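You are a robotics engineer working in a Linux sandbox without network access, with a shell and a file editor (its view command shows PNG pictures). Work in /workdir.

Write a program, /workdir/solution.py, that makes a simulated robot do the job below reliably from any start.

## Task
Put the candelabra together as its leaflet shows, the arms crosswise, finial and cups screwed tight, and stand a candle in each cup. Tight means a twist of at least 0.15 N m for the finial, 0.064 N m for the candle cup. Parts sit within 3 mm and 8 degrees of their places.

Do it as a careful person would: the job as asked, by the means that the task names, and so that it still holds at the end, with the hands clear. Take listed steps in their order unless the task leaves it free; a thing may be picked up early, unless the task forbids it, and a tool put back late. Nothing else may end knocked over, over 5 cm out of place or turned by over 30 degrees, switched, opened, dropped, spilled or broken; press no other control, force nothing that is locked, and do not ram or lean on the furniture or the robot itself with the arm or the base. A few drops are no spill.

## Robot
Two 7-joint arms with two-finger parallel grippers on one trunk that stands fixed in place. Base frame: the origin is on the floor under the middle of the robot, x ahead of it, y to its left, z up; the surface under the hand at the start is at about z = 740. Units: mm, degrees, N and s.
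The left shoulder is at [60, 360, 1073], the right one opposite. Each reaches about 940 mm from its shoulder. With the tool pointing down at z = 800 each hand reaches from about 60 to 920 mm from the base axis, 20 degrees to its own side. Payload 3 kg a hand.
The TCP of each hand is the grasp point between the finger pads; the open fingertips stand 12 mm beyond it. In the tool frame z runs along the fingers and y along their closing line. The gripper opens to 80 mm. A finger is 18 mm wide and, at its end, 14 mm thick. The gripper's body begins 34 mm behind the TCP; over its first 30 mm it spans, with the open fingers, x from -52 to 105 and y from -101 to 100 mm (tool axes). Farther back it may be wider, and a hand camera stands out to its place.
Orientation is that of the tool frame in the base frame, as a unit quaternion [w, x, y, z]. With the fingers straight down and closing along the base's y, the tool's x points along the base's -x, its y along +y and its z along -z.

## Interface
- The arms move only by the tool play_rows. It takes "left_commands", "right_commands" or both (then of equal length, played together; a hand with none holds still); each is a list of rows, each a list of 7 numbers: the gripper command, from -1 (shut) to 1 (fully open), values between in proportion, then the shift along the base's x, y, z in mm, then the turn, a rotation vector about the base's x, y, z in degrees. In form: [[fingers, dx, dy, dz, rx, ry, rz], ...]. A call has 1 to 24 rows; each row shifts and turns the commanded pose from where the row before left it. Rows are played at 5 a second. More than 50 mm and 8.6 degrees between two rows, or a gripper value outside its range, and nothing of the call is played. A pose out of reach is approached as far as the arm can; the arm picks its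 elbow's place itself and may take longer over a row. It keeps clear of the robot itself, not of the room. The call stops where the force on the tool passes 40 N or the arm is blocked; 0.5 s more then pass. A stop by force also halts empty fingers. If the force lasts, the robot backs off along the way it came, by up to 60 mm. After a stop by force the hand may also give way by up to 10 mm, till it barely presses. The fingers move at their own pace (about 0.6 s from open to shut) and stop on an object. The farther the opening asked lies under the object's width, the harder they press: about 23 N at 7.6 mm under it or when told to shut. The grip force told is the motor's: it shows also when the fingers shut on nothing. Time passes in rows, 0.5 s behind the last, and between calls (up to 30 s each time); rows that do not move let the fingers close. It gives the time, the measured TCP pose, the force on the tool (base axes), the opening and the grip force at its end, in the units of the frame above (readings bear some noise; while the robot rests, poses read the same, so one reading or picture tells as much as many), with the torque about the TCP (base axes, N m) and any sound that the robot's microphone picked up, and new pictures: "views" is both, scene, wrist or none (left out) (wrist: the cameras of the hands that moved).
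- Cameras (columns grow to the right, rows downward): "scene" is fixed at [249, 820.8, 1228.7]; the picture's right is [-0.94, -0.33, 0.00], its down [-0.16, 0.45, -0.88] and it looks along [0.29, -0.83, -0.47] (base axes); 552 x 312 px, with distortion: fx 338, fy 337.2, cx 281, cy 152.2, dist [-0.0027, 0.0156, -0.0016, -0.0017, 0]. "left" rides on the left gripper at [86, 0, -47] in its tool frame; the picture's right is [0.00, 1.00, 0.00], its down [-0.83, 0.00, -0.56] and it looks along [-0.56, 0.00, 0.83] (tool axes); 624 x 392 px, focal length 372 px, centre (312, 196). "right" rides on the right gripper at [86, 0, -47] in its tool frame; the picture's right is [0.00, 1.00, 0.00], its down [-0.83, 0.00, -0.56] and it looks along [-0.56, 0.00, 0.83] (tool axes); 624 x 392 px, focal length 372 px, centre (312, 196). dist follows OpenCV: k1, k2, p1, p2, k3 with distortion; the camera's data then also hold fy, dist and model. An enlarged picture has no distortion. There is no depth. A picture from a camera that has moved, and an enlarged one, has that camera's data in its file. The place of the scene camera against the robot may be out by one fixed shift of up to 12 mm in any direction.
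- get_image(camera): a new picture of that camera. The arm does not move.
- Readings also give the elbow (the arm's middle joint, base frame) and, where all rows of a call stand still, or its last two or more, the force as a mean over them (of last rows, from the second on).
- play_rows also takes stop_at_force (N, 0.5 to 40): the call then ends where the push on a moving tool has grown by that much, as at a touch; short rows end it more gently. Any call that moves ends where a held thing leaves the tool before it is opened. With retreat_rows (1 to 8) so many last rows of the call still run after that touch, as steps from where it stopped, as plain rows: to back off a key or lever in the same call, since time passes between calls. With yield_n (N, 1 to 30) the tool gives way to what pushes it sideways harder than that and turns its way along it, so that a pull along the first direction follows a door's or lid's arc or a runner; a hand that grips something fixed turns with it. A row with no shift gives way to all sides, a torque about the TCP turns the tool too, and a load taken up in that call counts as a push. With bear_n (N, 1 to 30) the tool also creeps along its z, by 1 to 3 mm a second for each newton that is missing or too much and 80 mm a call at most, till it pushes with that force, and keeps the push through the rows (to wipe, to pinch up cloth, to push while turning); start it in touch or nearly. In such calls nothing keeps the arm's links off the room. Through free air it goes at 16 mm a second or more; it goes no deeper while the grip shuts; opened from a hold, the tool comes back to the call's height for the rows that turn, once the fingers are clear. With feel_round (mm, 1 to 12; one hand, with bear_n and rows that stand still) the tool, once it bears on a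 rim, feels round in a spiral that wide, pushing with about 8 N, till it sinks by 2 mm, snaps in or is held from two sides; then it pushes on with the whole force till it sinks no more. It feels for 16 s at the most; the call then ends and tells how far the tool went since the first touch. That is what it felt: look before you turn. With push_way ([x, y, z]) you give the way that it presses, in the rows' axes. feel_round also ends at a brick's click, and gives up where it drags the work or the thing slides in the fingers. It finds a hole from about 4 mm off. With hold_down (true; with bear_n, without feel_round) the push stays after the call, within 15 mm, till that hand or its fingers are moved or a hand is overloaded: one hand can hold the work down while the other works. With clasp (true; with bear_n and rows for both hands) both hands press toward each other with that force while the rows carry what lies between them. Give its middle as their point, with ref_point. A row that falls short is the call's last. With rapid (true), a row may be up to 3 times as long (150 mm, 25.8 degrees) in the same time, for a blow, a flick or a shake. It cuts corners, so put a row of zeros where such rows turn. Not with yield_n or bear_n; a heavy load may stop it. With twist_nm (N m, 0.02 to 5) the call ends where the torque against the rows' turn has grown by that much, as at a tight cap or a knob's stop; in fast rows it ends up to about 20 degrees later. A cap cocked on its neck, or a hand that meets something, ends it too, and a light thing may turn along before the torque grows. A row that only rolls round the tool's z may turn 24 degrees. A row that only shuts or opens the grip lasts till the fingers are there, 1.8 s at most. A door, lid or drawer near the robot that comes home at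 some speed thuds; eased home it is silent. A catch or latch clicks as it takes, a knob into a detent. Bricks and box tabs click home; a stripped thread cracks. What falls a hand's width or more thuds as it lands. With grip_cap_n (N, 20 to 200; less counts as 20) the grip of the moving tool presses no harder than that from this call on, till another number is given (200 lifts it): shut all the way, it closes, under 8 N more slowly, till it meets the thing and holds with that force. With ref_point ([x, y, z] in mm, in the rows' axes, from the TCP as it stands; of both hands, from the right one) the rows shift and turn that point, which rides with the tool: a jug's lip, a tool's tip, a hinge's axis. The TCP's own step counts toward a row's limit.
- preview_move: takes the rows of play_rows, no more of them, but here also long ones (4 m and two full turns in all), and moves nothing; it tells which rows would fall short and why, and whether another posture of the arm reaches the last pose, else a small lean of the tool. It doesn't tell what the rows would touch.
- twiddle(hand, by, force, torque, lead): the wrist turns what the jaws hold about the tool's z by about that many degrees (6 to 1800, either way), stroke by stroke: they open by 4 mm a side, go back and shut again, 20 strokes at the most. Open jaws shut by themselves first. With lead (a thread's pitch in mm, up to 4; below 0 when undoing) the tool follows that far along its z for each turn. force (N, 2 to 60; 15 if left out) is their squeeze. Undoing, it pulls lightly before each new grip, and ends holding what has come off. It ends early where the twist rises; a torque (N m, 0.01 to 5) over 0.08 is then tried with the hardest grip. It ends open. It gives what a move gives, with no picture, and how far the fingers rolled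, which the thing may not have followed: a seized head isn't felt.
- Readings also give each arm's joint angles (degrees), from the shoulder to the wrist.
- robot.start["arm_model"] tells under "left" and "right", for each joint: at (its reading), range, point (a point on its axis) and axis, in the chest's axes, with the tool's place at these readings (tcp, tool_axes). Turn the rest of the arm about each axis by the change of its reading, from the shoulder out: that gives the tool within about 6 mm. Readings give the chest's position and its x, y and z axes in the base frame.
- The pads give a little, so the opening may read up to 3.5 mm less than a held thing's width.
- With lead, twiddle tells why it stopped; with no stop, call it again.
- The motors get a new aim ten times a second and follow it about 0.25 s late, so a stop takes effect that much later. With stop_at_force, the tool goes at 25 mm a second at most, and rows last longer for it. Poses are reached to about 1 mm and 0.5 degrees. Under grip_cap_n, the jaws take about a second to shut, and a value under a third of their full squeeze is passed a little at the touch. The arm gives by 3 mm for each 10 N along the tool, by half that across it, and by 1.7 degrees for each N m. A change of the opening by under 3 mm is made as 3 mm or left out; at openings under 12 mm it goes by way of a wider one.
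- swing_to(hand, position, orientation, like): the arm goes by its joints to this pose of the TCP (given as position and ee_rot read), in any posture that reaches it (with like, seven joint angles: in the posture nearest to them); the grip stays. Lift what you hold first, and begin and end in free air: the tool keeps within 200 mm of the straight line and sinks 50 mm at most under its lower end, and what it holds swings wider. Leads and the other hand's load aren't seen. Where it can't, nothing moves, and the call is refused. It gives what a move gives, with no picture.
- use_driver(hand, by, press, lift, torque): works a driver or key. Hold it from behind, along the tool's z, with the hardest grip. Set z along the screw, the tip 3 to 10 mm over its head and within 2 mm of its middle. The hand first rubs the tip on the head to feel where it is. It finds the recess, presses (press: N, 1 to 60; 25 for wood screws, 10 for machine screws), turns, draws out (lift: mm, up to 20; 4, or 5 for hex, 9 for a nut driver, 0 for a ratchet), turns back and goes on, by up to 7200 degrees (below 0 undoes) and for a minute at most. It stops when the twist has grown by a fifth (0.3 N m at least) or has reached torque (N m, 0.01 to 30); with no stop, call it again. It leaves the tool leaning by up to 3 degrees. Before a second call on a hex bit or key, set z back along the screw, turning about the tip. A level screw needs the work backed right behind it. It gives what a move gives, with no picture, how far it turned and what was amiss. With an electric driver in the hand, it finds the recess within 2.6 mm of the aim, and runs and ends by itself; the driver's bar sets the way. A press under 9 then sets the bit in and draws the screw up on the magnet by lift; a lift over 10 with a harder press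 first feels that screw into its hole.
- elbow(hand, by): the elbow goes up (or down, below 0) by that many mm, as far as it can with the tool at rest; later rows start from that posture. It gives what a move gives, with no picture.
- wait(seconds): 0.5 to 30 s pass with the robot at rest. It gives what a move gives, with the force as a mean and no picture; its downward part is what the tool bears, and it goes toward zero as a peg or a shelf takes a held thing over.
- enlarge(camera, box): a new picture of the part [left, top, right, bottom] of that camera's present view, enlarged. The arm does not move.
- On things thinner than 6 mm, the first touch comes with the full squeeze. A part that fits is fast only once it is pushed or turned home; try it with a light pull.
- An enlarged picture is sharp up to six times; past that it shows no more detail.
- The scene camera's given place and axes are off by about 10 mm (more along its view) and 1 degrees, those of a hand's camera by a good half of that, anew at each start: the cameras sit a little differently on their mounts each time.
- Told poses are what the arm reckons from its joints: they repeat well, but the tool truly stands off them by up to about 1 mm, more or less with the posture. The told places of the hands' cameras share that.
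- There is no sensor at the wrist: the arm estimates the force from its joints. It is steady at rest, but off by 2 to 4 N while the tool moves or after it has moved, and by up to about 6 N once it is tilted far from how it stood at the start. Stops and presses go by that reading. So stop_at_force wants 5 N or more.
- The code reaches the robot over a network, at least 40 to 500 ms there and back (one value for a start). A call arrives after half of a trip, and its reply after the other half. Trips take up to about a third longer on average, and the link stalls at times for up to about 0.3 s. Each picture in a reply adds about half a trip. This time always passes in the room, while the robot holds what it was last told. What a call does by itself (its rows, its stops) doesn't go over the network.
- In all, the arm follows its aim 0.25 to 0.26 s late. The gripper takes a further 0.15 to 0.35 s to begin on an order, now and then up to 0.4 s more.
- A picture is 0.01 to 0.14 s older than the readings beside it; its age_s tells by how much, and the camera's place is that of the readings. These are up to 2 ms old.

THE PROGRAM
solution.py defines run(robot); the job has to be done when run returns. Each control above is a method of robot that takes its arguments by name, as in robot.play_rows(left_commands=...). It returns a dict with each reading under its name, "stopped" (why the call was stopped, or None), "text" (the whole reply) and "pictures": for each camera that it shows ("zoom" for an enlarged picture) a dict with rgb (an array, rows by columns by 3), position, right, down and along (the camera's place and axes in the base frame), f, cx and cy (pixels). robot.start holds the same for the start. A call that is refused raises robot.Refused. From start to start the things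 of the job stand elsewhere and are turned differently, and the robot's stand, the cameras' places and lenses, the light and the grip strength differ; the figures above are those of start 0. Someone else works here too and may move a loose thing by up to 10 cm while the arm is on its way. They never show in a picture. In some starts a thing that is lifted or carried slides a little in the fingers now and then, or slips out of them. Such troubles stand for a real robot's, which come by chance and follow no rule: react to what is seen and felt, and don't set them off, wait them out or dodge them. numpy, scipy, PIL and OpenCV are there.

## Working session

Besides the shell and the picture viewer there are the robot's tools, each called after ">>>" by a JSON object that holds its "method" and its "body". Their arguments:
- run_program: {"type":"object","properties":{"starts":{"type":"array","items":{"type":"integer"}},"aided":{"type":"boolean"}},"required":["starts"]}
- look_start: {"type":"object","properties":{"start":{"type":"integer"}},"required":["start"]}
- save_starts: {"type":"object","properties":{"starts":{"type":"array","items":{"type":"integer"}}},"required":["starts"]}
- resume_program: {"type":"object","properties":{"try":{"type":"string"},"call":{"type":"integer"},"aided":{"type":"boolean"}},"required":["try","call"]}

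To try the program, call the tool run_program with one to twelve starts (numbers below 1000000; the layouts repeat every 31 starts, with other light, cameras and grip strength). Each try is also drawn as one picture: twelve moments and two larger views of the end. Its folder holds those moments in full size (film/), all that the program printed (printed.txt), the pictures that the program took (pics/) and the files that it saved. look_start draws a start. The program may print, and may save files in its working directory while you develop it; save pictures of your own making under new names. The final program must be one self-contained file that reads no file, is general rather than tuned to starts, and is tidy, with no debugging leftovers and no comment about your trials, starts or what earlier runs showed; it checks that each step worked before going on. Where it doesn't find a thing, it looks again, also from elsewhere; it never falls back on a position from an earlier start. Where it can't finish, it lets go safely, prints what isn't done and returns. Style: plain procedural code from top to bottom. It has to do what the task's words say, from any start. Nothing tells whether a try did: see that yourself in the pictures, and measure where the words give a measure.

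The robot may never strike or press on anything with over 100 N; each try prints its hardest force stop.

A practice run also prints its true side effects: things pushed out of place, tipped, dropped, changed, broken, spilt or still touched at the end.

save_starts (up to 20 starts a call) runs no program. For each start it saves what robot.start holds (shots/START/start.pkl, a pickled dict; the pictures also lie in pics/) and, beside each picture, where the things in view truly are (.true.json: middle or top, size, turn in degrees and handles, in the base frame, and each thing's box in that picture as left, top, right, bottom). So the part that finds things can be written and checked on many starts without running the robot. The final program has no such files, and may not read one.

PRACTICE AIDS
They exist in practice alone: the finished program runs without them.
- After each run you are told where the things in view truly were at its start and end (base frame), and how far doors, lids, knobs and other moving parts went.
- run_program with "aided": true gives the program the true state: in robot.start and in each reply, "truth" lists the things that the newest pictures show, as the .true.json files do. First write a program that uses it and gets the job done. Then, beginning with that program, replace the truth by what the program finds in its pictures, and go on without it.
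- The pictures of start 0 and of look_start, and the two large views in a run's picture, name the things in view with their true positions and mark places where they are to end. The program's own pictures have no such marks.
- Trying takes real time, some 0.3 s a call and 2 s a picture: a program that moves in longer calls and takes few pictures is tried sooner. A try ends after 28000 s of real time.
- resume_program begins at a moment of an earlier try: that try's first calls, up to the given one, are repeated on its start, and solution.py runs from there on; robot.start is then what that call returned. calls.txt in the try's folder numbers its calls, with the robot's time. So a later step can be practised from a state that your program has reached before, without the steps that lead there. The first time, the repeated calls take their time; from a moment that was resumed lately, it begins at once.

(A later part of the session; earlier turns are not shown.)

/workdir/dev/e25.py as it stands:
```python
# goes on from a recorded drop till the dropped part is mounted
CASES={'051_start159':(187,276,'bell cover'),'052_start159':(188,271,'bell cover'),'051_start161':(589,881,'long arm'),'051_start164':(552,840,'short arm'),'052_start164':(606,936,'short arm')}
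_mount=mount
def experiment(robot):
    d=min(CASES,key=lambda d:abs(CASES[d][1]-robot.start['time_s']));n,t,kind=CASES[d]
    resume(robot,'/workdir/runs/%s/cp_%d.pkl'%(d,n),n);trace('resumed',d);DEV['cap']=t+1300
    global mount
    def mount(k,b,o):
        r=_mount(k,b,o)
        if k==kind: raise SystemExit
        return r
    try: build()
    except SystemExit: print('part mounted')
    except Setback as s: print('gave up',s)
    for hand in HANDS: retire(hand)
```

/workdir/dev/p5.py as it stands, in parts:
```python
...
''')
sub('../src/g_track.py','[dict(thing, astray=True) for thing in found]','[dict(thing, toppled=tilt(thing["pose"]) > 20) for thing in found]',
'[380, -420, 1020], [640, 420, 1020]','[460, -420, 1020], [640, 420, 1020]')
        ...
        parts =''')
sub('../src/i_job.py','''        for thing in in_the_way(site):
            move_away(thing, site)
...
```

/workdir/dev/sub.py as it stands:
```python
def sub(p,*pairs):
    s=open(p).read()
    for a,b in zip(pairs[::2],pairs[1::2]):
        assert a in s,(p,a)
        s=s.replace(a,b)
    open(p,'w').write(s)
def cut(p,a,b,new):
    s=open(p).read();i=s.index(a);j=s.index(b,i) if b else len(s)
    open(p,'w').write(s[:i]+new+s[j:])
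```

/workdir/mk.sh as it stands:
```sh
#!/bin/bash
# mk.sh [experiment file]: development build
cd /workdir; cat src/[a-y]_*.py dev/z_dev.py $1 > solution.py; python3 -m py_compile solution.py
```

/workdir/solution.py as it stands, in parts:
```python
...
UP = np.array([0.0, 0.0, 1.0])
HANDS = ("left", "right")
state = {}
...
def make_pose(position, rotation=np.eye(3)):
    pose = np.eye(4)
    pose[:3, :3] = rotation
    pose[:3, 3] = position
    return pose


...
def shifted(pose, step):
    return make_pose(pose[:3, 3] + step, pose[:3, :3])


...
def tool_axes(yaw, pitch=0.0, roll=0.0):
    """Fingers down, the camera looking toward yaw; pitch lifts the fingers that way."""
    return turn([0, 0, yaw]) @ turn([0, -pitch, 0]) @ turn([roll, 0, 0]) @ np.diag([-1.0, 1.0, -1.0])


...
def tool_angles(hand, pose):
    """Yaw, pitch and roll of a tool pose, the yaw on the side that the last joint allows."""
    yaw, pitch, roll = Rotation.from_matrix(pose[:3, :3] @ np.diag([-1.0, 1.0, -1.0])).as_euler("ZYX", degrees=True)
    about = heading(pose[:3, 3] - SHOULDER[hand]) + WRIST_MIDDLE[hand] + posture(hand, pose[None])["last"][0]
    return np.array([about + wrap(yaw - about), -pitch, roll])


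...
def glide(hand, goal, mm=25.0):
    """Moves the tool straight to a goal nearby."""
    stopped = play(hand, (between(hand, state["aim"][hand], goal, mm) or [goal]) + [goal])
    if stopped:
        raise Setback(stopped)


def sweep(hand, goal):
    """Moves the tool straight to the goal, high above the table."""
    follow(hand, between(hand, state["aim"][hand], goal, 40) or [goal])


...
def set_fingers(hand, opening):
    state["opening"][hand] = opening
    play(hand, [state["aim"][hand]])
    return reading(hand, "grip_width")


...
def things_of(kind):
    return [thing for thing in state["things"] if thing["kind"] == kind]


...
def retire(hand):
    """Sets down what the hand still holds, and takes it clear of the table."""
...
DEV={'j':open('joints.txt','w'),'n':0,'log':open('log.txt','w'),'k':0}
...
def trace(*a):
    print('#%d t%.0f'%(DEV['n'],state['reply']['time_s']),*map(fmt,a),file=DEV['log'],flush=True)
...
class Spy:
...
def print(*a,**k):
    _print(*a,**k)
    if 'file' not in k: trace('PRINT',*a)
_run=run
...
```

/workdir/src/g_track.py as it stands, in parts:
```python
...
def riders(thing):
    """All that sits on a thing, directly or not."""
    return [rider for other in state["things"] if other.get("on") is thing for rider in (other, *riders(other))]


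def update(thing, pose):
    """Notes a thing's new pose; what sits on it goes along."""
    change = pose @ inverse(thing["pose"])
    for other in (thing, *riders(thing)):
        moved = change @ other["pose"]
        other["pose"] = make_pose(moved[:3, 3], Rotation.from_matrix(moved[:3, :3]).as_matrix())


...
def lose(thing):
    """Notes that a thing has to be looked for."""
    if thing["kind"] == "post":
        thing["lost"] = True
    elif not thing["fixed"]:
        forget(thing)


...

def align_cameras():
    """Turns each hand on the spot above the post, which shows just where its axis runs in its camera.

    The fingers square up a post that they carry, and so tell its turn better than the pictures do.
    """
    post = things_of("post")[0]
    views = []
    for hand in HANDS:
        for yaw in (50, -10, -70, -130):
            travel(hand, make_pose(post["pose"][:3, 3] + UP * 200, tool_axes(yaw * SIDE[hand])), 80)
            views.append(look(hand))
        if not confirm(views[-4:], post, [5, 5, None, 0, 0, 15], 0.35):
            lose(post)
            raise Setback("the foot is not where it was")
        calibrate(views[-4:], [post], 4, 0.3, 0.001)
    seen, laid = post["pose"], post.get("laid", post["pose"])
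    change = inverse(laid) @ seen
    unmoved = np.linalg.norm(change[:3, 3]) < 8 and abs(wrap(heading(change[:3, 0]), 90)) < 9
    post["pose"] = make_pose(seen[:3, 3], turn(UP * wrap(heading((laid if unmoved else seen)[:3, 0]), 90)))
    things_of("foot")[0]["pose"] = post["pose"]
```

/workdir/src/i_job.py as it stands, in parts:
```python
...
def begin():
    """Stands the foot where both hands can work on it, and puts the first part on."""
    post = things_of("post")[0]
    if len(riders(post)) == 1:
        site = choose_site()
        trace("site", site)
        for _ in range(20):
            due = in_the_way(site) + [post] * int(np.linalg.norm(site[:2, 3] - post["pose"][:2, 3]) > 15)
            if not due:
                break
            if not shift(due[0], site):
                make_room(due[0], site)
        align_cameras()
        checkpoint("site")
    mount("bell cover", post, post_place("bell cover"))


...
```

>>> {"method": "resume_program", "body": {"try": "051_start161", "call": 589, "aided": true}}

```text
start 161: the program ran to its end; ended at 987 s after 68 calls; force stops 0; side effects: none; picture: runs/054_start161/film.png
truly, at the start (base frame, mm): candelabra foot middle [796.0, -29.0, 813.0], turned -76.0 degrees; bell cover middle [736.0, 334.0, 758.0], turned 113.0 degrees; long arm middle [829.0, 234.0, 752.0], turned -98.0 degrees; black bead middle [596.0, -28.0, 758.0], turned -170.0 degrees; short arm middle [634.0, 359.0, 751.0], turned 99.0 degrees; collar middle [506.0, 26.0, 746.0], turned -21.0 degrees; votive candle middle [782.0, -440.0, 763.0], turned -157.0 degrees; votive candle middle [683.0, -276.0, 763.0], turned -22.0 degrees; votive candle middle [537.0, -209.0, 763.0], turned -161.0 degrees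; votive candle middle [796.0, -335.0, 763.0], turned -92.0 degrees; finial middle [672.0, 46.0, 753.0], turned -53.0 degrees; candle cup middle [747.0, -220.0, 759.0], turned 94.0 degrees; candle cup middle [488.0, -280.0, 759.0], turned -145.0 degrees; candle cup middle [667.0, -109.0, 759.0], turned 67.0 degrees; candle cup middle [816.0, -227.0, 759.0], turned 129.0 degrees
truly, at the end (base frame, mm): candelabra foot middle [498.0, 120.0, 813.0], turned -180.0 degrees; bell cover middle [497.0, 120.0, 778.0], turned -3.0 degrees; long arm middle [498.0, 120.0, 808.0], turned 174.0 degrees; black bead middle [596.0, -28.0, 758.0], turned -170.0 degrees; short arm middle [634.0, 359.0, 751.0], turned 99.0 degrees; collar middle [441.0, -39.0, 746.0], turned -22.0 degrees; votive candle middle [782.0, -440.0, 763.0], turned -157.0 degrees; votive candle middle [683.0, -276.0, 763.0], turned -22.0 degrees; votive candle middle [537.0, -209.0, 763.0], turned -161.0 degrees; votive candle middle [796.0, -335.0, 763.0], turned -92.0 degrees; finial middle [672.0, 46.0, 753.0], turned -53.0 degrees; candle cup middle [747.0, -220.0, 759.0], turned 94.0 degrees; candle cup middle [488.0, -280.0, 759.0], turned -145.0 degrees; candle cup middle [667.0, -109.0, 759.0], turned 67.0 degrees; candle cup middle [816.0, -227.0, 759.0], turned 129.0 degrees
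setback: the long arm is not found
part mounted
```

>>> {"method": "resume_program", "body": {"try": "052_start164", "call": 606, "aided": true}}

```text
start 164: the program ran to its end; ended at 1131 s after 127 calls; force stops 0; side effects: none; picture: runs/055_start164/film.png
truly, at the start (base frame, mm): candelabra foot middle [576.0, -145.0, 813.0], turned -18.0 degrees; bell cover middle [631.0, 309.0, 758.0], turned 102.0 degrees; long arm middle [390.0, 228.0, 752.0], turned -97.0 degrees; black bead middle [824.0, 239.0, 758.0], turned 70.0 degrees; short arm middle [688.0, 54.0, 751.0], turned 86.0 degrees; collar middle [783.0, 112.0, 746.0], turned 117.0 degrees; votive candle middle [787.0, -215.0, 763.0], turned 58.0 degrees; votive candle middle [623.0, -264.0, 763.0], turned -80.0 degrees; votive candle middle [590.0, -335.0, 763.0], turned 31.0 degrees; votive candle middle [758.0, -43.0, 763.0], turned 130.0 degrees; finial middle [657.0, 196.0, 753.0], turned -29.0 degrees; candle cup middle [378.0, -233.0, 759.0], turned -178.0 degrees; candle cup middle [840.0, -427.0, 759.0], turned 103.0 degrees; candle cup middle [539.0, 14.0, 759.0], turned -21.0 degrees; candle cup middle [746.0, -537.0, 759.0], turned 15.0 degrees
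truly, at the end (base frame, mm): candelabra foot middle [551.0, -119.0, 813.0], turned 0.0 degrees; bell cover middle [551.0, -119.0, 778.0], turned -25.0 degrees; long arm middle [551.0, -119.0, 808.0], turned 176.0 degrees; black bead middle [551.0, -119.0, 828.0], turned 65.0 degrees; short arm middle [552.0, -119.0, 857.0], turned 90.0 degrees; collar middle [783.0, 112.0, 746.0], turned 117.0 degrees; votive candle middle [787.0, -215.0, 763.0], turned 58.0 degrees; votive candle middle [623.0, -264.0, 763.0], turned -80.0 degrees; votive candle middle [590.0, -335.0, 763.0], turned 31.0 degrees; votive candle middle [758.0, -43.0, 763.0], turned 130.0 degrees; finial middle [657.0, 196.0, 753.0], turned -29.0 degrees; candle cup middle [378.0, -233.0, 759.0], turned -178.0 degrees; candle cup middle [840.0, -427.0, 759.0], turned 103.0 degrees; candle cup middle [539.0, 140.0, 759.0], turned -21.0 degrees; candle cup middle [746.0, -537.0, 759.0], turned 15.0 degrees
setback: the short arm is not found
part mounted
```

>>> {"method": "resume_program", "body": {"try": "052_start159", "call": 188, "aided": true}}

```text
start 159: the program ran to its end; ended at 430 s after 108 calls; force stops 0; side effects: none; picture: runs/056_start159/film.png
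truly, at the start (base frame, mm): candelabra foot middle [792.0, -81.0, 813.0], turned 101.0 degrees; bell cover middle [810.0, 152.0, 758.0], turned -56.0 degrees; long arm middle [534.0, -29.0, 752.0], turned 106.0 degrees; black bead middle [669.0, -61.0, 758.0], turned 52.0 degrees; short arm middle [687.0, 108.0, 751.0], turned -100.0 degrees; collar middle [803.0, 243.0, 746.0], turned 169.0 degrees; votive candle middle [626.0, -258.0, 763.0], turned 118.0 degrees; votive candle middle [690.0, -408.0, 763.0], turned -20.0 degrees; votive candle middle [549.0, -473.0, 763.0], turned 48.0 degrees; votive candle middle [751.0, -234.0, 763.0], turned -102.0 degrees; finial middle [481.0, 196.0, 753.0], turned -12.0 degrees; candle cup middle [766.0, 41.0, 759.0], turned 94.0 degrees; candle cup middle [791.0, -404.0, 759.0], turned 56.0 degrees; candle cup middle [780.0, -305.0, 759.0], turned -55.0 degrees; candle cup middle [489.0, -202.0, 759.0], turned 163.0 degrees
truly, at the end (base frame, mm): candelabra foot middle [521.0, 30.0, 813.0], turned 90.0 degrees; bell cover middle [520.0, 30.0, 778.0], turned -43.0 degrees; long arm middle [400.0, -181.0, 752.0], turned 106.0 degrees; black bead middle [669.0, -61.0, 758.0], turned 52.0 degrees; short arm middle [687.0, 108.0, 751.0], turned -100.0 degrees; collar middle [803.0, 243.0, 746.0], turned 169.0 degrees; votive candle middle [626.0, -258.0, 763.0], turned 118.0 degrees; votive candle middle [690.0, -408.0, 763.0], turned -20.0 degrees; votive candle middle [549.0, -473.0, 763.0], turned 48.0 degrees; votive candle middle [751.0, -234.0, 763.0], turned -102.0 degrees; finial middle [481.0, 196.0, 753.0], turned -12.0 degrees; candle cup middle [766.0, 41.0, 759.0], turned 94.0 degrees; candle cup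 middle [780.0, -305.0, 759.0], turned -55.0 degrees; candle cup middle [489.0, -202.0, 759.0], turned 163.0 degrees
setback: the bell cover is not in its place
part mounted
```

```bash
cd /workdir; tail -2 solution.py; for d in 054_start161 055_start164 056_start159; do echo == $d; grep -E 'resumed|found|shift|drag|stack|width|set down|seated|PRINT' runs/$d/log.txt | cut -c1-170; done
```

```text
    except Setback as s: print('gave up',s)
    for hand in HANDS: retire(hand)
== 054_start161
#589 t881 resumed 051_start161
#589 t881 PRINT setback: the long arm is not found
#598 t892    found long arm <594.6,186.9,753.5 y-160.3 t23.9> {'long arm': 1}
#598 t892 shift long arm left <594.6,186.9,753.5 y-160.3 t23.9> <720.0,280.0,740.0 y-100.3 t0.0>
#608 t910 width long arm left 28.00 24.70 [19.4, -0.5, -0.5]
#617 t925 set down long arm 7.70
#627 t941 width long arm left 24.80 25.60 [79.3, 0.3, 0.2]
#649 t972 seated long arm None
#652 t977 seated long arm 0.13
#652 t977 PRINT part mounted
== 055_start164
#606 t936 resumed 052_start164
#606 t936 PRINT setback: the short arm is not found
#613 t946    found {'short arm': 1}
#678 t1038    found short arm <627.0,-79.7,780.6 y93.7 t34.4> {'short arm': 1}
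#678 t1038 shift short arm right <627.0,-79.7,780.6 y93.7 t34.4> <660.0,80.0,740.0 y123.7 t0.0>
#689 t1060 width short arm right 25.00 24.80 [93.7, -14.8, -0.3]
#699 t1077 set down short arm 0.60
#709 t1092 width short arm right 24.80 25.40 [123.8, 0.1, -0.1]
#728 t1120 seated short arm 0.49
#728 t1120 PRINT part mounted
== 056_start159
#188 t271 resumed 052_start159
#193 t278 seated bell cover None
#196 t282 seated bell cover None
#200 t287 seated bell cover None
#200 t287 PRINT setback: the bell cover is not in its place
#207 t297    found bell cover <557.0,12.3,760.0 y116.1 t0.0> {'bell cover': 1}
#207 t297 shift bell cover left <557.0,12.3,760.0 y116.1 t0.0> <580.0,-140.0,740.0 y116.1 t0.0>
#215 t314 width bell cover left 26.00 35.90 [-40.1, 0.0, -0.1]
#222 t326 set down bell cover -0.60
#271 t390 width bell cover right 26.30 36.00 [129.9, 0.1, 0.0]
#290 t418 seated bell cover 0.24
#290 t418 PRINT part mounted
```

>>> {"method": "resume_program", "body": {"try": "051_start159", "call": 187, "aided": true}}

```text
start 159: the program ran to its end; ended at 1578 s after 929 calls; force stops 0; side effects: none; picture: runs/057_start159/film.png
truly, at the start (base frame, mm): candelabra foot middle [792.0, -81.0, 813.0], turned 101.0 degrees; bell cover middle [810.0, 152.0, 758.0], turned -56.0 degrees; long arm middle [534.0, -29.0, 752.0], turned 106.0 degrees; black bead middle [669.0, -61.0, 758.0], turned 52.0 degrees; short arm middle [687.0, 108.0, 751.0], turned -100.0 degrees; collar middle [803.0, 243.0, 746.0], turned 169.0 degrees; votive candle middle [626.0, -258.0, 763.0], turned 118.0 degrees; votive candle middle [690.0, -408.0, 763.0], turned -20.0 degrees; votive candle middle [549.0, -473.0, 763.0], turned 48.0 degrees; votive candle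 middle [751.0, -234.0, 763.0], turned -102.0 degrees; finial middle [481.0, 196.0, 753.0], turned -12.0 degrees; candle cup middle [766.0, 41.0, 759.0], turned 94.0 degrees; candle cup middle [791.0, -404.0, 759.0], turned 56.0 degrees; candle cup middle [780.0, -305.0, 759.0], turned -55.0 degrees; candle cup middle [489.0, -202.0, 759.0], turned 163.0 degrees
truly, at the end (base frame, mm): candelabra foot middle [489.0, -123.0, 813.0], turned 89.0 degrees; bell cover middle [514.0, -104.0, 779.0], turned 82.0 degrees; long arm middle [400.0, -180.0, 752.0], turned 106.0 degrees; black bead middle [621.0, 141.0, 758.0], turned 52.0 degrees; short arm middle [687.0, 108.0, 751.0], turned -100.0 degrees; collar middle [803.0, 243.0, 746.0], turned 169.0 degrees; votive candle middle [626.0, -258.0, 763.0], turned 118.0 degrees; votive candle middle [690.0, -408.0, 763.0], turned -20.0 degrees; votive candle middle [549.0, -473.0, 763.0], turned 48.0 degrees; votive candle middle [751.0, -234.0, 763.0], turned -102.0 degrees; finial middle [481.0, 196.0, 753.0], turned -12.0 degrees; candle cup middle [766.0, 41.0, 759.0], turned 94.0 degrees; candle cup middle [791.0, -404.0, 759.0], turned 56.0 degrees; candle cup middle [780.0, -305.0, 759.0], turned -55.0 degrees; candle cup middle [520.0, -299.0, 759.0], turned 163.0 degrees
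setback: the bell cover is not in its place
setback: the bell cover is not where it was seen
setback: the bell cover is not where it was seen
setback: the bell cover is not where it was seen
setback: the bell cover is not where it was seen
setback: the bell cover is not where it was seen
setback: the bell cover is not where it was seen
Traceback (most recent call last):
  File "solution.py", line 2204, in run
    try: experiment(robot) if 'experiment' in globals() else _run(Spy(robot))
         ~~~~~~~~~~^^^^^^^
  File "solution.py", line 2217, in experiment
    try: build()
         ~~~~~^^
  File "solution.py", line 2105, in build
    persist(begin)
    ~~~~~~~^^^^^^^
  File "solution.py", line 2079, in persist
    recover()
    ~~~~~~~^^
  File "solution.py", line 2071, in recover
    look_everywhere()
    ~~~~~~~~~~~~~~~^^
  File "solution.py", line 1582, in look_everywhere
    views += survey_views(stations)
             ~~~~~~~~~~~~^^^^^^^^^^
  File "solution.py", line 1512, in survey_views
    travel(hand, goal)
    ~~~~~~^^^^^^^^^^^^
  File "solution.py", line 1050, in travel
    follow(hand, path)
    ~~~~~~^^^^^^^^^^^^
  File "solution.py", line 618, in follow
    raise_elbow(hand)
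    ~~~~~~~~~~~^^^^^^
  File "solution.py", line 594, in raise_elbow
    reply = note(state["robot"].swing_to(hand=hand, position=pose[:3, 3].tolist(), orientation=[w, x, y, z],
                 ~~~~~~~~~~~~~~~~~~~~~~~^^^^^^^^^^^^^^^^^^^^^^^^^^^^^^^^^^^^^^^^^^^^^^^^^^^^^^^^^^^^^^^^^^^^
  File "solution.py", line 2182, in f
    if state['reply']['time_s']>DEV.get('cap',4500): raise RuntimeError('dev time cap')
                                                     ^^^^^^^^^^^^^^^^^^^^^^^^^^^^^^^^^^
RuntimeError: dev time cap
```

>>> {"method": "resume_program", "body": {"try": "051_start164", "call": 552, "aided": true}}

```text
start 164: the program ran to its end; ended at 1044 s after 132 calls; force stops 0; side effects: none; picture: runs/058_start164/film.png
truly, at the start (base frame, mm): candelabra foot middle [576.0, -145.0, 813.0], turned -18.0 degrees; bell cover middle [631.0, 309.0, 758.0], turned 102.0 degrees; long arm middle [390.0, 228.0, 752.0], turned -97.0 degrees; black bead middle [824.0, 239.0, 758.0], turned 70.0 degrees; short arm middle [688.0, 54.0, 751.0], turned 86.0 degrees; collar middle [783.0, 112.0, 746.0], turned 117.0 degrees; votive candle middle [787.0, -215.0, 763.0], turned 58.0 degrees; votive candle middle [623.0, -264.0, 763.0], turned -80.0 degrees; votive candle middle [590.0, -335.0, 763.0], turned 31.0 degrees; votive candle middle [758.0, -43.0, 763.0], turned 130.0 degrees; finial middle [657.0, 196.0, 753.0], turned -29.0 degrees; candle cup middle [378.0, -233.0, 759.0], turned -178.0 degrees; candle cup middle [840.0, -427.0, 759.0], turned 103.0 degrees; candle cup middle [539.0, 14.0, 759.0], turned -21.0 degrees; candle cup middle [746.0, -537.0, 759.0], turned 15.0 degrees
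truly, at the end (base frame, mm): candelabra foot middle [549.0, -122.0, 813.0], turned 0.0 degrees; bell cover middle [550.0, -123.0, 778.0], turned -80.0 degrees; long arm middle [549.0, -122.0, 808.0], turned 176.0 degrees; black bead middle [548.0, -122.0, 828.0], turned 62.0 degrees; short arm middle [549.0, -122.0, 857.0], turned 90.0 degrees; collar middle [783.0, 112.0, 746.0], turned 117.0 degrees; votive candle middle [787.0, -215.0, 763.0], turned 58.0 degrees; votive candle middle [623.0, -264.0, 763.0], turned -80.0 degrees; votive candle middle [590.0, -335.0, 763.0], turned 31.0 degrees; votive candle middle [758.0, -43.0, 763.0], turned 130.0 degrees; finial middle [657.0, 196.0, 753.0], turned -29.0 degrees; candle cup middle [378.0, -233.0, 759.0], turned -178.0 degrees; candle cup middle [840.0, -427.0, 759.0], turned 103.0 degrees; candle cup middle [540.0, 60.0, 759.0], turned -21.0 degrees; candle cup middle [746.0, -537.0, 759.0], turned 15.0 degrees
setback: the short arm is not found
part mounted
```

```bash
cd /workdir; grep -vE 'elbow|reply' runs/057_start159/log.txt | cut -c1-190 | head -75
```

```text
#187 t276 resumed 051_start159
#192 t282    fit post 0.91 [-0.0, 0.0, 0.0] <519.9,29.2,740.0 y0.0 t0.0>
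#192 t282    fit bell cover 0.00 none None
#192 t282 seated bell cover None
#195 t286    fit post 0.89 [-0.2, -0.1, 0.0] <519.7,29.1,740.0 y0.0 t0.0>
#195 t286    fit bell cover 0.00 none None
#195 t286 seated bell cover None
#199 t292    fit post 0.77 [-0.0, -0.1, 0.0] <519.7,29.0,740.0 y0.0 t0.0>
#199 t292    fit bell cover 0.00 none None
#199 t292 seated bell cover None
#199 t292 PRINT setback: the bell cover is not in its place
#206 t302    found bell cover <555.0,37.4,786.5 y128.2 t113.0> {'bell cover': 1}
#206 t302 site <580.0,-60.0,740.0 y0.0 t0.0>
#206 t302 shift bead right <669.4,-60.5,740.0 y0.0 t0.0> <620.0,140.0,740.0 y0.0 t0.0>
#215 t320    fit bead 0.83 [-0.0, -1.2, 0.0] <669.3,-61.8,740.0 y0.0 t0.0>
#220 t327 width bead right 37.20 36.10 [89.8, -0.0, 0.2]
#224 t333    grip bead [1.0, 0.26, 0.12, 0.1, 0.03] [0.1, -0.2, -0.1] free 1.00 [0.9, -0.3, -0.4] 0.39
#227 t340 set down bead -1.00
#229 t342 shift post right <519.7,29.0,740.0 y0.0 t0.0> <580.0,-60.0,740.0 y0.0 t0.0>
#233 t347    fit post 0.95 [0.3, -0.5, 0.0] <520.0,28.5,740.0 y-0.7 t0.0>
#238 t355 width post right 10.10 36.10 [89.4, 0.2, 0.0]
#242 t360    grip post [0.33, 0.32, 0.32, 0.09, 0.09, 0.06, 0.07, 0.06, 0.03] [0.2, 0.1, -2.2] free 0.61 [2.3, 0.0, -2.0] 3.60
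#245 t367 set down post 1.20
#271 t401    fit post 0.81 [-0.3, -1.8, 0.0] <579.9,-62.3,740.0 y-1.4 t0.0>
#295 t432    fit post 0.78 [0.1, 0.3, 0.0] <580.0,-62.0,740.0 y2.4 t0.0>
#295 t432 CHECKPOINT site
#295 t432   truth a foot[580, -62] y90 t0 z740.0
#295 t432 shift bell cover right <555.0,37.4,786.5 y128.2 t113.0> <447.1,65.6,753.8 y-141.8 t30.0>
#300 t441    fit bell cover 0.00 none None
#300 t441    fit bell cover 0.00 none None
#300 t441    found {'bell cover': 1}
#300 t441 PRINT setback: the bell cover is not where it was seen
#312 t458    gone candle <627.1,-258.4,740.0 y0.0 t0.0>
#312 t458    found bell cover <613.5,-53.7,786.5 y128.2 t113.0> {'bell cover': 1, 'candle': 1}
#383 t553    found candle <625.9,-258.8,740.0 y0.0 t0.0> {'candle': 1}
#383 t553 site <490.0,-30.0,740.0 y0.0 t0.0>
#383 t553 shift post right <580.0,-61.9,740.0 y0.0 t0.0> <490.0,-30.0,740.0 y0.0 t0.0>
#389 t566    fit post 0.89 [0.3, -0.6, 0.0] <580.3,-62.6,740.0 y-0.4 t0.0>
#394 t574 width post right 10.10 36.00 [89.4, -0.2, -0.0]
#398 t580    grip post [0.55, 0.55, 0.55, 0.1, 0.08, 0.07, 0.07, 0.05, 0.06] [0.3, 0.0, -1.3] free 0.62 [2.3, 0.3, -1.5] 2.07
#401 t586 set down post -2.40
#428 t621    fit post 0.83 [0.3, 0.1, 0.0] <490.4,-30.3,740.0 y-0.8 t0.0>
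#454 t654    fit post 0.75 [-0.1, 0.2, 0.0] <490.3,-30.1,740.0 y1.9 t0.0>
#454 t654 CHECKPOINT site
#454 t654   truth a foot[490, -30] y90 t0 z740.0
#454 t654 shift bell cover right <613.5,-53.7,786.5 y128.2 t113.0> <623.6,-162.4,766.5 y8.2 t113.0>
#457 t659    fit bell cover 0.00 none None
#457 t659    fit bell cover 0.00 none None
#457 t659    found {'bell cover': 1}
#457 t659 PRINT setback: the bell cover is not where it was seen
#466 t673    found bell cover <526.1,-24.1,786.5 y129.3 t113.0> {'bell cover': 1}
#466 t673 site <490.0,-120.0,740.0 y0.0 t0.0>
#466 t673 shift cup right <489.4,-201.6,740.0 y63.6 t0.0> <520.0,-300.0,740.0 y63.6 t0.0>
#469 t681    fit cup 0.98 [0.1, -0.7, 0.0] <489.4,-202.3,740.0 y63.6 t0.0>
#474 t690 width cup right 42.80 36.40 [69.9, 0.1, 0.1]
#479 t695    grip cup [1.0, 1.0, 0.0, 0.0, 0.0] [0.0, -0.2, -0.2] free 1.00 [0.7, -0.4, -0.8] 0.63
#482 t702 set down cup 0.20
#484 t705 shift post right <490.3,-30.1,740.0 y0.0 t0.0> <490.0,-120.0,740.0 y0.0 t0.0>
#489 t711    fit post 0.92 [0.2, 0.3, -0.0] <490.5,-29.8,740.0 y-0.2 t0.0>
#494 t718 width post right 10.10 36.10 [89.9, 0.1, -0.1]
#498 t724    grip post [0.6, 0.6, 0.6, 0.2, 0.12, 0.11, 0.07, 0.07, 0.06] [0.3, -0.1, -1.9] free 0.65 [2.0, -0.4, -2.2] 1.45
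#501 t730 set down post -2.00
#528 t765    fit post 0.78 [0.0, -0.4, 0.0] <490.2,-120.6,740.0 y-1.3 t0.0>
#552 t796    fit post 0.76 [0.0, 0.3, 0.0] <490.1,-120.4,740.0 y2.6 t0.0>
#552 t796 CHECKPOINT site
#552 t796   truth a foot[490, -121] y90 t0 z740.0
#552 t796 shift bell cover right <526.1,-24.1,786.5 y129.3 t113.0> <528.4,76.8,753.8 y159.3 t30.0>
#557 t805    fit bell cover 0.00 none None
#557 t805    fit bell cover 0.00 none None
#557 t805    found {'bell cover': 1}
#557 t805 PRINT setback: the bell cover is not where it was seen
#571 t824    found {'bell cover': 1}
#645 t922    found bell cover <526.1,-114.7,786.5 y127.6 t113.0> {'bell cover': 1}
#645 t922 site <490.0,30.0,740.0 y0.0 t0.0>
#645 t922 shift post right <490.2,-120.5,740.0 y0.0 t0.0> <490.0,30.0,740.0 y0.0 t0.0>
```

```bash
cd /workdir; python3 - <<'E'
import sys;sys.path.insert(0,'dev')
from sub import *
sub('src/i_job.py',
'    if len(riders(post)) == 1:\n','    if len(riders(post)) == 1 and not post.get("sited"):\n',
'        align_cameras()\n','        align_cameras()\n        post["sited"] = True\n')
sub('src/g_track.py','        thing["lost"] = True\n','        thing.update(lost=True, sited=False)\n')
sub('dev/e25.py',"trace('resumed',d);","trace('resumed',d);things_of('post')[0]['sited']=True;")
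E
./mk.sh dev/e25.py; echo rc $?; grep -c sited solution.py
```

```text
rc 0
4
```

>>> {"method": "resume_program", "body": {"try": "051_start159", "call": 187, "aided": true}}

```text
start 159: the program ran to its end; ended at 1001 s after 444 calls; force stops 0; side effects: none; picture: runs/059_start159/film.png
truly, at the start (base frame, mm): candelabra foot middle [792.0, -81.0, 813.0], turned 101.0 degrees; bell cover middle [810.0, 152.0, 758.0], turned -56.0 degrees; long arm middle [534.0, -29.0, 752.0], turned 106.0 degrees; black bead middle [669.0, -61.0, 758.0], turned 52.0 degrees; short arm middle [687.0, 108.0, 751.0], turned -100.0 degrees; collar middle [803.0, 243.0, 746.0], turned 169.0 degrees; votive candle middle [626.0, -258.0, 763.0], turned 118.0 degrees; votive candle middle [690.0, -408.0, 763.0], turned -20.0 degrees; votive candle middle [549.0, -473.0, 763.0], turned 48.0 degrees; votive candle middle [751.0, -234.0, 763.0], turned -102.0 degrees; finial middle [481.0, 196.0, 753.0], turned -12.0 degrees; candle cup middle [766.0, 41.0, 759.0], turned 94.0 degrees; candle cup middle [791.0, -404.0, 759.0], turned 56.0 degrees; candle cup middle [780.0, -305.0, 759.0], turned -55.0 degrees; candle cup middle [489.0, -202.0, 759.0], turned 163.0 degrees
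truly, at the end (base frame, mm): candelabra foot middle [520.0, 29.0, 813.0], turned 90.0 degrees; bell cover middle [520.0, 28.0, 778.0], turned 87.0 degrees; long arm middle [400.0, -180.0, 752.0], turned 106.0 degrees; black bead middle [681.0, -159.0, 758.0], turned 53.0 degrees; short arm middle [721.0, 219.0, 751.0], turned -100.0 degrees; collar middle [803.0, 243.0, 746.0], turned 169.0 degrees; votive candle middle [626.0, -258.0, 763.0], turned 118.0 degrees; votive candle middle [690.0, -408.0, 763.0], turned -20.0 degrees; votive candle middle [549.0, -473.0, 763.0], turned 48.0 degrees; votive candle middle [751.0, -234.0, 763.0], turned -102.0 degrees; finial middle [439.0, 240.0, 764.0], turned 3.0 degrees; candle cup middle [580.0, -200.0, 759.0], turned 64.0 degrees; candle cup middle [780.0, -305.0, 759.0], turned -55.0 degrees; candle cup middle [489.0, -202.0, 759.0], turned 163.0 degrees
setback: the bell cover is not in its place
setback: the bell cover can't be taken from above
setback: the bell cover can't be taken from above
part mounted
```

```bash
cd /workdir; cat > dev/e26.py <<'E'
# troubles while the foot is carried; ends once the long arm is on
_take,_pick,_mount,_gg,_cg=take,pick,mount,good_grasps,confirm_grip
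X={}
def mode():
    p=things_of('post')[0]['pose'][:2,3]
    if 'mode' not in X:
        X['mode']=min({'slant':(792,-81),'slant ':(796,-29),'stud':(501,171),'stud blind':(615,-89),'swing':(576,-145)}.items(),key=lambda e:np.linalg.norm(p-e[1]))[0].strip();trace('MODE',X['mode'])
    return X['mode']
def good_grasps(thing,pitches,*a,**k):
    if thing['kind']=='post' and mode()=='slant' and len(pitches)>1 and not X.get('did'): return _gg(thing,(45,),*a,**k) or _gg(thing,pitches,*a,**k)
    return _gg(thing,pitches,*a,**k)
def take(hand,thing,*a):
    tool=_take(hand,thing,*a)
    if thing['kind']=='post' and mode().startswith('stud') and not X.get('did'):
        set_fingers(hand,30);glide(hand,shifted(state['aim'][hand],UP*29));trace('STUD',set_fingers(hand,0))
    return tool
def confirm_grip(view,thing):
    return None if thing['kind']=='post' and mode()=='stud blind' else _cg(view,thing)
def pick(hand,thing,*a):
    _pick(hand,thing,*a)
    if thing['kind']=='post':
        if mode()=='swing' and not X.get('did'):
            p=shifted(state['aim'][hand],UP*80);y,t,_=tool_angles(hand,p)
            sweep(hand,p);sweep(hand,make_pose(p[:3,3],tool_axes(y,t-50)));sweep(hand,p);trace('SWUNG')
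        X['did']=True
def mount(kind,base,offset):
    if kind=='bead': raise SystemExit
    return _mount(kind,base,offset)
def experiment(robot):
    DEV['cap']=1500
    try: _run(Spy(robot))
    except SystemExit:
        print('long arm on')
        for hand in HANDS: retire(hand)
E
./mk.sh dev/e26.py; echo rc $?; tail -3 solution.py
```

```text
rc 0
    except SystemExit:
        print('long arm on')
        for hand in HANDS: retire(hand)
```

>>> {"method": "run_program", "body": {"starts": [159,161,157,158,164], "aided": true}}

```text
start 159: the program ran to its end; ended at 345 s after 236 calls; force stops 0; side effects: none; picture: runs/060_start159/film.png
truly, at the start (base frame, mm): candelabra foot middle [792.0, -81.0, 813.0], turned 101.0 degrees; bell cover middle [810.0, 152.0, 758.0], turned -56.0 degrees; long arm middle [534.0, -29.0, 752.0], turned 106.0 degrees; black bead middle [669.0, -61.0, 758.0], turned 52.0 degrees; short arm middle [687.0, 108.0, 751.0], turned -100.0 degrees; collar middle [803.0, 243.0, 746.0], turned 169.0 degrees; votive candle middle [626.0, -258.0, 763.0], turned 118.0 degrees; votive candle middle [690.0, -408.0, 763.0], turned -20.0 degrees; votive candle middle [549.0, -473.0, 763.0], turned 48.0 degrees; votive candle middle [751.0, -234.0, 763.0], turned -102.0 degrees; finial middle [481.0, 196.0, 753.0], turned -12.0 degrees; candle cup middle [766.0, 41.0, 759.0], turned 94.0 degrees; candle cup middle [791.0, -404.0, 759.0], turned 56.0 degrees; candle cup middle [780.0, -305.0, 759.0], turned -55.0 degrees; candle cup middle [489.0, -202.0, 759.0], turned 163.0 degrees
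truly, at the end (base frame, mm): candelabra foot middle [521.0, 30.0, 813.0], turned 180.0 degrees; bell cover middle [522.0, 30.0, 778.0], turned -53.0 degrees; long arm middle [521.0, 30.0, 808.0], turned -180.0 degrees; black bead middle [669.0, -61.0, 758.0], turned 52.0 degrees; short arm middle [687.0, 108.0, 751.0], turned -100.0 degrees; collar middle [803.0, 243.0, 746.0], turned 169.0 degrees; votive candle middle [626.0, -258.0, 763.0], turned 118.0 degrees; votive candle middle [690.0, -408.0, 763.0], turned -20.0 degrees; votive candle middle [549.0, -473.0, 763.0], turned 48.0 degrees; votive candle middle [751.0, -234.0, 763.0], turned -102.0 degrees; finial middle [481.0, 196.0, 753.0], turned -12.0 degrees; candle cup middle [766.0, 41.0, 759.0], turned 94.0 degrees; candle cup middle [780.0, -305.0, 759.0], turned -55.0 degrees; candle cup middle [489.0, -202.0, 759.0], turned 163.0 degrees
long arm on

start 161: the program ran to its end; ended at 361 s after 229 calls; force stops 0; side effects: none; picture: runs/060_start161/film.png
truly, at the start (base frame, mm): candelabra foot middle [796.0, -29.0, 813.0], turned -76.0 degrees; bell cover middle [736.0, 334.0, 758.0], turned 113.0 degrees; long arm middle [829.0, 234.0, 752.0], turned -98.0 degrees; black bead middle [596.0, -28.0, 758.0], turned -170.0 degrees; short arm middle [634.0, 359.0, 751.0], turned 99.0 degrees; collar middle [506.0, 26.0, 746.0], turned -21.0 degrees; votive candle middle [782.0, -440.0, 763.0], turned -157.0 degrees; votive candle middle [683.0, -276.0, 763.0], turned -22.0 degrees; votive candle middle [537.0, -209.0, 763.0], turned -161.0 degrees; votive candle middle [796.0, -335.0, 763.0], turned -92.0 degrees; finial middle [672.0, 46.0, 753.0], turned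 -53.0 degrees; candle cup middle [747.0, -220.0, 759.0], turned 94.0 degrees; candle cup middle [488.0, -280.0, 759.0], turned -145.0 degrees; candle cup middle [667.0, -109.0, 759.0], turned 67.0 degrees; candle cup middle [816.0, -227.0, 759.0], turned 129.0 degrees
truly, at the end (base frame, mm): candelabra foot middle [491.0, 120.0, 813.0], turned -180.0 degrees; bell cover middle [492.0, 119.0, 778.0], turned 117.0 degrees; long arm middle [491.0, 120.0, 808.0], turned -180.0 degrees; black bead middle [596.0, -28.0, 758.0], turned -170.0 degrees; short arm middle [634.0, 359.0, 751.0], turned 99.0 degrees; collar middle [581.0, -100.0, 746.0], turned -21.0 degrees; votive candle middle [782.0, -440.0, 763.0], turned -157.0 degrees; votive candle middle [683.0, -276.0, 763.0], turned -22.0 degrees; votive candle middle [537.0, -209.0, 763.0], turned -161.0 degrees; votive candle middle [796.0, -335.0, 763.0], turned -92.0 degrees; finial middle [672.0, 46.0, 753.0], turned -53.0 degrees; candle cup middle [747.0, -220.0, 759.0], turned 94.0 degrees; candle cup middle [488.0, -280.0, 759.0], turned -145.0 degrees; candle cup middle [667.0, -109.0, 759.0], turned 67.0 degrees; candle cup middle [816.0, -227.0, 759.0], turned 129.0 degrees
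setback: the collar is not where it was seen
long arm on

start 157: the program ran to its end; ended at 366 s after 231 calls; force stops 1, the hardest at 40 N; side effects: none; picture: runs/060_start157/film.png
truly, at the start (base frame, mm): candelabra foot middle [501.0, 171.0, 813.0], turned -179.0 degrees; bell cover middle [715.0, -22.0, 758.0], turned -119.0 degrees; long arm middle [697.0, 181.0, 752.0], turned -90.0 degrees; black bead middle [773.0, 359.0, 758.0], turned 75.0 degrees; short arm middle [615.0, 123.0, 751.0], turned -90.0 degrees; collar middle [639.0, 413.0, 746.0], turned 131.0 degrees; votive candle middle [674.0, -173.0, 763.0], turned -31.0 degrees; votive candle middle [540.0, -201.0, 763.0], turned -160.0 degrees; votive candle middle [603.0, -336.0, 763.0], turned 108.0 degrees; votive candle middle [518.0, -409.0, 763.0], turned -28.0 degrees; finial middle [611.0, 273.0, 753.0], turned 123.0 degrees; candle cup middle [570.0, -23.0, 759.0], turned -74.0 degrees; candle cup middle [695.0, -403.0, 759.0], turned -133.0 degrees; candle cup middle [679.0, -478.0, 759.0], turned 93.0 degrees; candle cup middle [586.0, -136.0, 759.0], turned -5.0 degrees
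truly, at the end (base frame, mm): candelabra foot middle [490.0, 120.0, 813.0], turned -180.0 degrees; bell cover middle [490.0, 120.0, 778.0], turned -144.0 degrees; long arm middle [490.0, 120.0, 808.0], turned -3.0 degrees; black bead middle [773.0, 359.0, 758.0], turned 75.0 degrees; short arm middle [520.0, 360.0, 751.0], turned -90.0 degrees; collar middle [639.0, 413.0, 746.0], turned 131.0 degrees; votive candle middle [674.0, -173.0, 763.0], turned -31.0 degrees; votive candle middle [540.0, -201.0, 763.0], turned -160.0 degrees; votive candle middle [603.0, -336.0, 763.0], turned 108.0 degrees; votive candle middle [518.0, -409.0, 763.0], turned -28.0 degrees; finial middle [611.0, 273.0, 753.0], turned 123.0 degrees; candle cup middle [570.0, -23.0, 759.0], turned -74.0 degrees; candle cup middle [695.0, -403.0, 759.0], turned -133.0 degrees; candle cup middle [679.0, -478.0, 759.0], turned 93.0 degrees; candle cup middle [586.0, -136.0, 759.0], turned -5.0 degrees
setback: the bell cover slipped out of the fingers
long arm on

start 158: the program ran to its end; ended at 321 s after 224 calls; force stops 0; side effects: none; picture: runs/060_start158/film.png
truly, at the start (base frame, mm): candelabra foot middle [615.0, -89.0, 813.0], turned -78.0 degrees; bell cover middle [769.0, -47.0, 758.0], turned 105.0 degrees; long arm middle [463.0, 307.0, 752.0], turned -8.0 degrees; black bead middle [801.0, 225.0, 758.0], turned 67.0 degrees; short arm middle [640.0, 120.0, 751.0], turned 79.0 degrees; collar middle [432.0, 156.0, 746.0], turned -35.0 degrees; votive candle middle [410.0, -337.0, 763.0], turned -47.0 degrees; votive candle middle [558.0, -450.0, 763.0], turned 24.0 degrees; votive candle middle [463.0, -273.0, 763.0], turned 173.0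 degrees; votive candle middle [606.0, -320.0, 763.0], turned -13.0 degrees; finial middle [817.0, 368.0, 753.0], turned 51.0 degrees; candle cup middle [460.0, -200.0, 759.0], turned 13.0 degrees; candle cup middle [759.0, -278.0, 759.0], turned -90.0 degrees; candle cup middle [791.0, -472.0, 759.0], turned 13.0 degrees; candle cup middle [743.0, -198.0, 759.0], turned 77.0 degrees
truly, at the end (base frame, mm): candelabra foot middle [581.0, -89.0, 813.0], turned -87.0 degrees; bell cover middle [581.0, -89.0, 778.0], turned 107.0 degrees; long arm middle [580.0, -90.0, 808.0], turned 0.0 degrees; black bead middle [801.0, 225.0, 758.0], turned 67.0 degrees; short arm middle [640.0, 120.0, 751.0], turned 79.0 degrees; collar middle [432.0, 156.0, 746.0], turned -35.0 degrees; votive candle middle [410.0, -337.0, 763.0], turned -47.0 degrees; votive candle middle [558.0, -450.0, 763.0], turned 24.0 degrees; votive candle middle [463.0, -273.0, 763.0], turned 173.0 degrees; votive candle middle [606.0, -320.0, 763.0], turned -13.0 degrees; finial middle [817.0, 368.0, 753.0], turned 51.0 degrees; candle cup middle [460.0, -200.0, 759.0], turned 13.0 degrees; candle cup middle [759.0, -278.0, 759.0], turned -90.0 degrees; candle cup middle [791.0, -472.0, 759.0], turned 13.0 degrees; candle cup middle [743.0, -198.0, 759.0], turned 77.0 degrees
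setback: something is in the way of the post
long arm on

start 164: the program ran to its end; ended at 430 s after 263 calls; force stops 0; side effects: none; picture: runs/060_start164/film.png
truly, at the start (base frame, mm): candelabra foot middle [576.0, -145.0, 813.0], turned -18.0 degrees; bell cover middle [631.0, 309.0, 758.0], turned 102.0 degrees; long arm middle [390.0, 228.0, 752.0], turned -97.0 degrees; black bead middle [824.0, 239.0, 758.0], turned 70.0 degrees; short arm middle [688.0, 54.0, 751.0], turned 86.0 degrees; collar middle [783.0, 112.0, 746.0], turned 117.0 degrees; votive candle middle [787.0, -215.0, 763.0], turned 58.0 degrees; votive candle middle [623.0, -264.0, 763.0], turned -80.0 degrees; votive candle middle [590.0, -335.0, 763.0], turned 31.0 degrees; votive candle middle [758.0, -43.0, 763.0], turned 130.0 degrees; finial middle [657.0, 196.0, 753.0], turned -29.0 degrees; candle cup middle [378.0, -233.0, 759.0], turned -178.0 degrees; candle cup middle [840.0, -427.0, 759.0], turned 103.0 degrees; candle cup middle [539.0, 14.0, 759.0], turned -21.0 degrees; candle cup middle [746.0, -537.0, 759.0], turned 15.0 degrees
truly, at the end (base frame, mm): candelabra foot middle [552.0, -100.0, 813.0], turned 0.0 degrees; bell cover middle [552.0, -100.0, 778.0], turned 106.0 degrees; long arm middle [551.0, -100.0, 808.0], turned 179.0 degrees; black bead middle [824.0, 239.0, 758.0], turned 70.0 degrees; short arm middle [688.0, 54.0, 751.0], turned 86.0 degrees; collar middle [783.0, 112.0, 746.0], turned 117.0 degrees; votive candle middle [787.0, -215.0, 763.0], turned 58.0 degrees; votive candle middle [623.0, -264.0, 763.0], turned -80.0 degrees; votive candle middle [590.0, -335.0, 763.0], turned 31.0 degrees; votive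 candle middle [758.0, -43.0, 763.0], turned 130.0 degrees; finial middle [657.0, 196.0, 753.0], turned -29.0 degrees; candle cup middle [378.0, -233.0, 759.0], turned -178.0 degrees; candle cup middle [840.0, -427.0, 759.0], turned 103.0 degrees; candle cup middle [540.0, 100.0, 759.0], turned -21.0 degrees; candle cup middle [746.0, -537.0, 759.0], turned 15.0 degrees
setback: something is in the way of the post
long arm on
```

```bash
cd /workdir; for s in 159 161 157 158 164; do echo == $s; grep -E 'MODE|STUD|SWUNG|(width|grip|set down|shift) post|PRINT|put on' runs/060_start$s/log.txt | cut -c1-190; done; echo; grep -vE 'elbow' runs/060_start157/log.txt | grep -B9 -A6 -E 'passed|40 N|too hard|backed' | cut -c1-330
```

```text
== 159
#84 t126 MODE slant
#84 t126 shift post right <792.0,-81.0,740.0 y8.3 t0.0> <520.0,30.0,740.0 y90.0 t0.0>
#98 t145 width post right 10.10 35.60 [99.6, 45.0, 0.2]
#104 t153    grip post [0.62, 0.0, 0.0, 0.0, 0.0, 0.0, 0.0, 0.0, 0.0] [-0.0, -0.0, -1.1] free 0.74 [-1.4, -0.1, -0.6] 0.20
#107 t160 set down post -1.00
#189 t278 put on bell cover [0.0, 0.0, 0.0] left -2.17 above seat 52.60 [-2.5, -1.9, -1.3]
#224 t328 put on long arm [0.0, 0.0, 0.0] left -1.16 above seat 42.60 [1.2, 0.6, 1.3]
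#229 t333 PRINT long arm on
== 161
#70 t109 PRINT setback: the collar is not where it was seen
#95 t155 MODE slant
#95 t155 shift post left <796.2,-28.8,740.0 y14.5 t0.0> <490.0,120.0,740.0 y-90.0 t0.0>
#109 t174 width post left 10.10 25.10 [-73.3, 44.9, -0.1]
#114 t182    grip post [0.54, 0.58, 0.0, 0.0, 0.0, 0.0, 0.0, 0.0, 0.0] [-0.0, -0.1, -1.9] free 0.62 [-3.0, -0.4, -1.1] 0.35
#117 t189 set down post -2.20
#188 t300 put on bell cover [0.0, 0.0, 0.0] left -2.10 above seat 52.90 [-1.2, 0.1, -0.2]
#218 t345 put on long arm [0.0, 0.0, 0.0] left -1.12 above seat 43.00 [-0.8, -1.3, -1.5]
#223 t350 PRINT long arm on
== 157
#84 t142 MODE stud
#84 t142 shift post left <501.6,171.2,740.0 y8.0 t0.0> <490.0,120.0,740.0 y-0.0 t0.0>
#93 t155 width post left 9.90 36.00 [-85.4, -0.1, 0.1]
#96 t159 STUD 5.50
#100 t164    grip post [0.12, 0.15, 0.18, 0.16, 0.93, 0.93, 0.93, 0.93, 0.93] [0.2, 0.5, -30.1] free 0.95 [0.4, 0.6, -30.6] 0.91
#103 t172 set down post -1.20
#162 t259 PRINT setback: the bell cover slipped out of the fingers
#213 t337 put on long arm [0.0, 0.0, 0.0] left 29.06 above seat 73.70 [1.2, 0.5, 0.1]
#218 t347 put on long arm [0.0, 0.0, -3.0] left -0.85 above seat 43.79 [1.0, 0.0, -2.2]
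#223 t352 PRINT long arm on
== 158
#65 t76 MODE stud blind
#65 t76 shift post right <614.8,-89.7,740.0 y10.9 t0.0> <580.0,-90.0,740.0 y-0.0 t0.0>
#76 t110 width post right 10.00 27.00 [101.2, 0.0, 0.2]
#79 t114 STUD 5.40
#85 t122 set down post 29.40
#85 t122 PRINT setback: something is in the way of the post
#100 t144 set down post 29.80
#178 t255 put on bell cover [0.0, 0.0, 0.0] left -0.19 above seat 55.10 [-0.1, 1.0, 1.0]
#211 t303 put on long arm [0.0, 0.0, 0.0] left -0.86 above seat 43.50 [0.7, -0.5, 0.2]
#216 t308 PRINT long arm on
== 164
#84 t138 MODE swing
#84 t138 shift post right <576.7,-144.8,740.0 y-14.1 t0.0> <550.0,-120.0,740.0 y0.0 t0.0>
#97 t160 width post right 10.00 25.10 [70.9, -0.0, -0.3]
#103 t172 SWUNG
#107 t176    grip post [0.06, 0.08, 0.03, 0.05, 0.03, 0.01, 0.01, 0.04, 0.03] [-0.0, -0.0, -0.3] free 0.09 [-0.1, 0.4, -2.3] 6.87
#109 t180 set down post 20.60
#109 t180 PRINT setback: something is in the way of the post
#120 t199    grip post [0.04, 0.05, 0.06, 0.05, 0.04, 0.07, 0.03, 0.05, 0.02] [-0.0, -0.0, 1.0] free 0.27 [14.4, 1.5, -6.1] 15.95
#122 t203 set down post 18.00
#220 t365 put on bell cover [0.0, 0.0, 0.0] left -1.05 above seat 53.60 [-0.3, 0.7, 0.0]
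#250 t410 put on long arm [0.0, 0.0, 0.0] left -0.60 above seat 43.20 [0.1, 0.5, -0.9]
#255 t415 PRINT long arm on

#70 t115    fit short arm 0.97 [0.7, -0.7, 0.0] <615.6,122.2,740.0 y90.1 t0.0>
#75 t125 width short arm left 24.70 35.70 [-90.2, 0.1, 0.1]
#79 t131    grip short arm [0.95, 0.96, 0.0, 0.0, 0.0] [-0.3, 0.1, 0.0] free 1.00 [-0.3, 0.6, 0.7] 0.95
#82 t136    reply ["stopped in row 11 (left hand): the force on the tool changed by as much as was asked; the commanded pose now lies on the row's line, as far along as the tool got"]
#82 t139 set down short arm -0.60
#84 t142 MODE stud
#84 t142 shift post left <501.6,171.2,740.0 y8.0 t0.0> <490.0,120.0,740.0 y-0.0 t0.0>
#88 t146    fit post 0.92 [0.1, -0.7, 0.0] <501.6,170.5,740.0 y4.6 t0.0>
#93 t155 width post left 9.90 36.00 [-85.4, -0.1, 0.1]
#96 t158    reply ['stopped in row 1 (left hand): the force on the tool passed its limit at 40 N (the readings are from after the stop); the commanded pose is now the measured one']
#96 t159 STUD 5.50
#100 t164    grip post [0.12, 0.15, 0.18, 0.16, 0.93, 0.93, 0.93, 0.93, 0.93] [0.2, 0.5, -30.1] free 0.95 [0.4, 0.6, -30.6] 0.91
#103 t169    reply ["stopped in row 11 (left hand): the force on the tool changed by as much as was asked; the commanded pose now lies on the row's line, as far along as the tool got"]
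#103 t172 set down post -1.20
#121 t198    fit post 0.71 [0.1, 1.2, 0.0] <490.9,120.5,740.0 y-0.7 t0.0>
#146 t233    fit post 0.67 [-0.2, 0.7, 0.0] <490.0,120.9,740.0 y3.9 t0.0>
```

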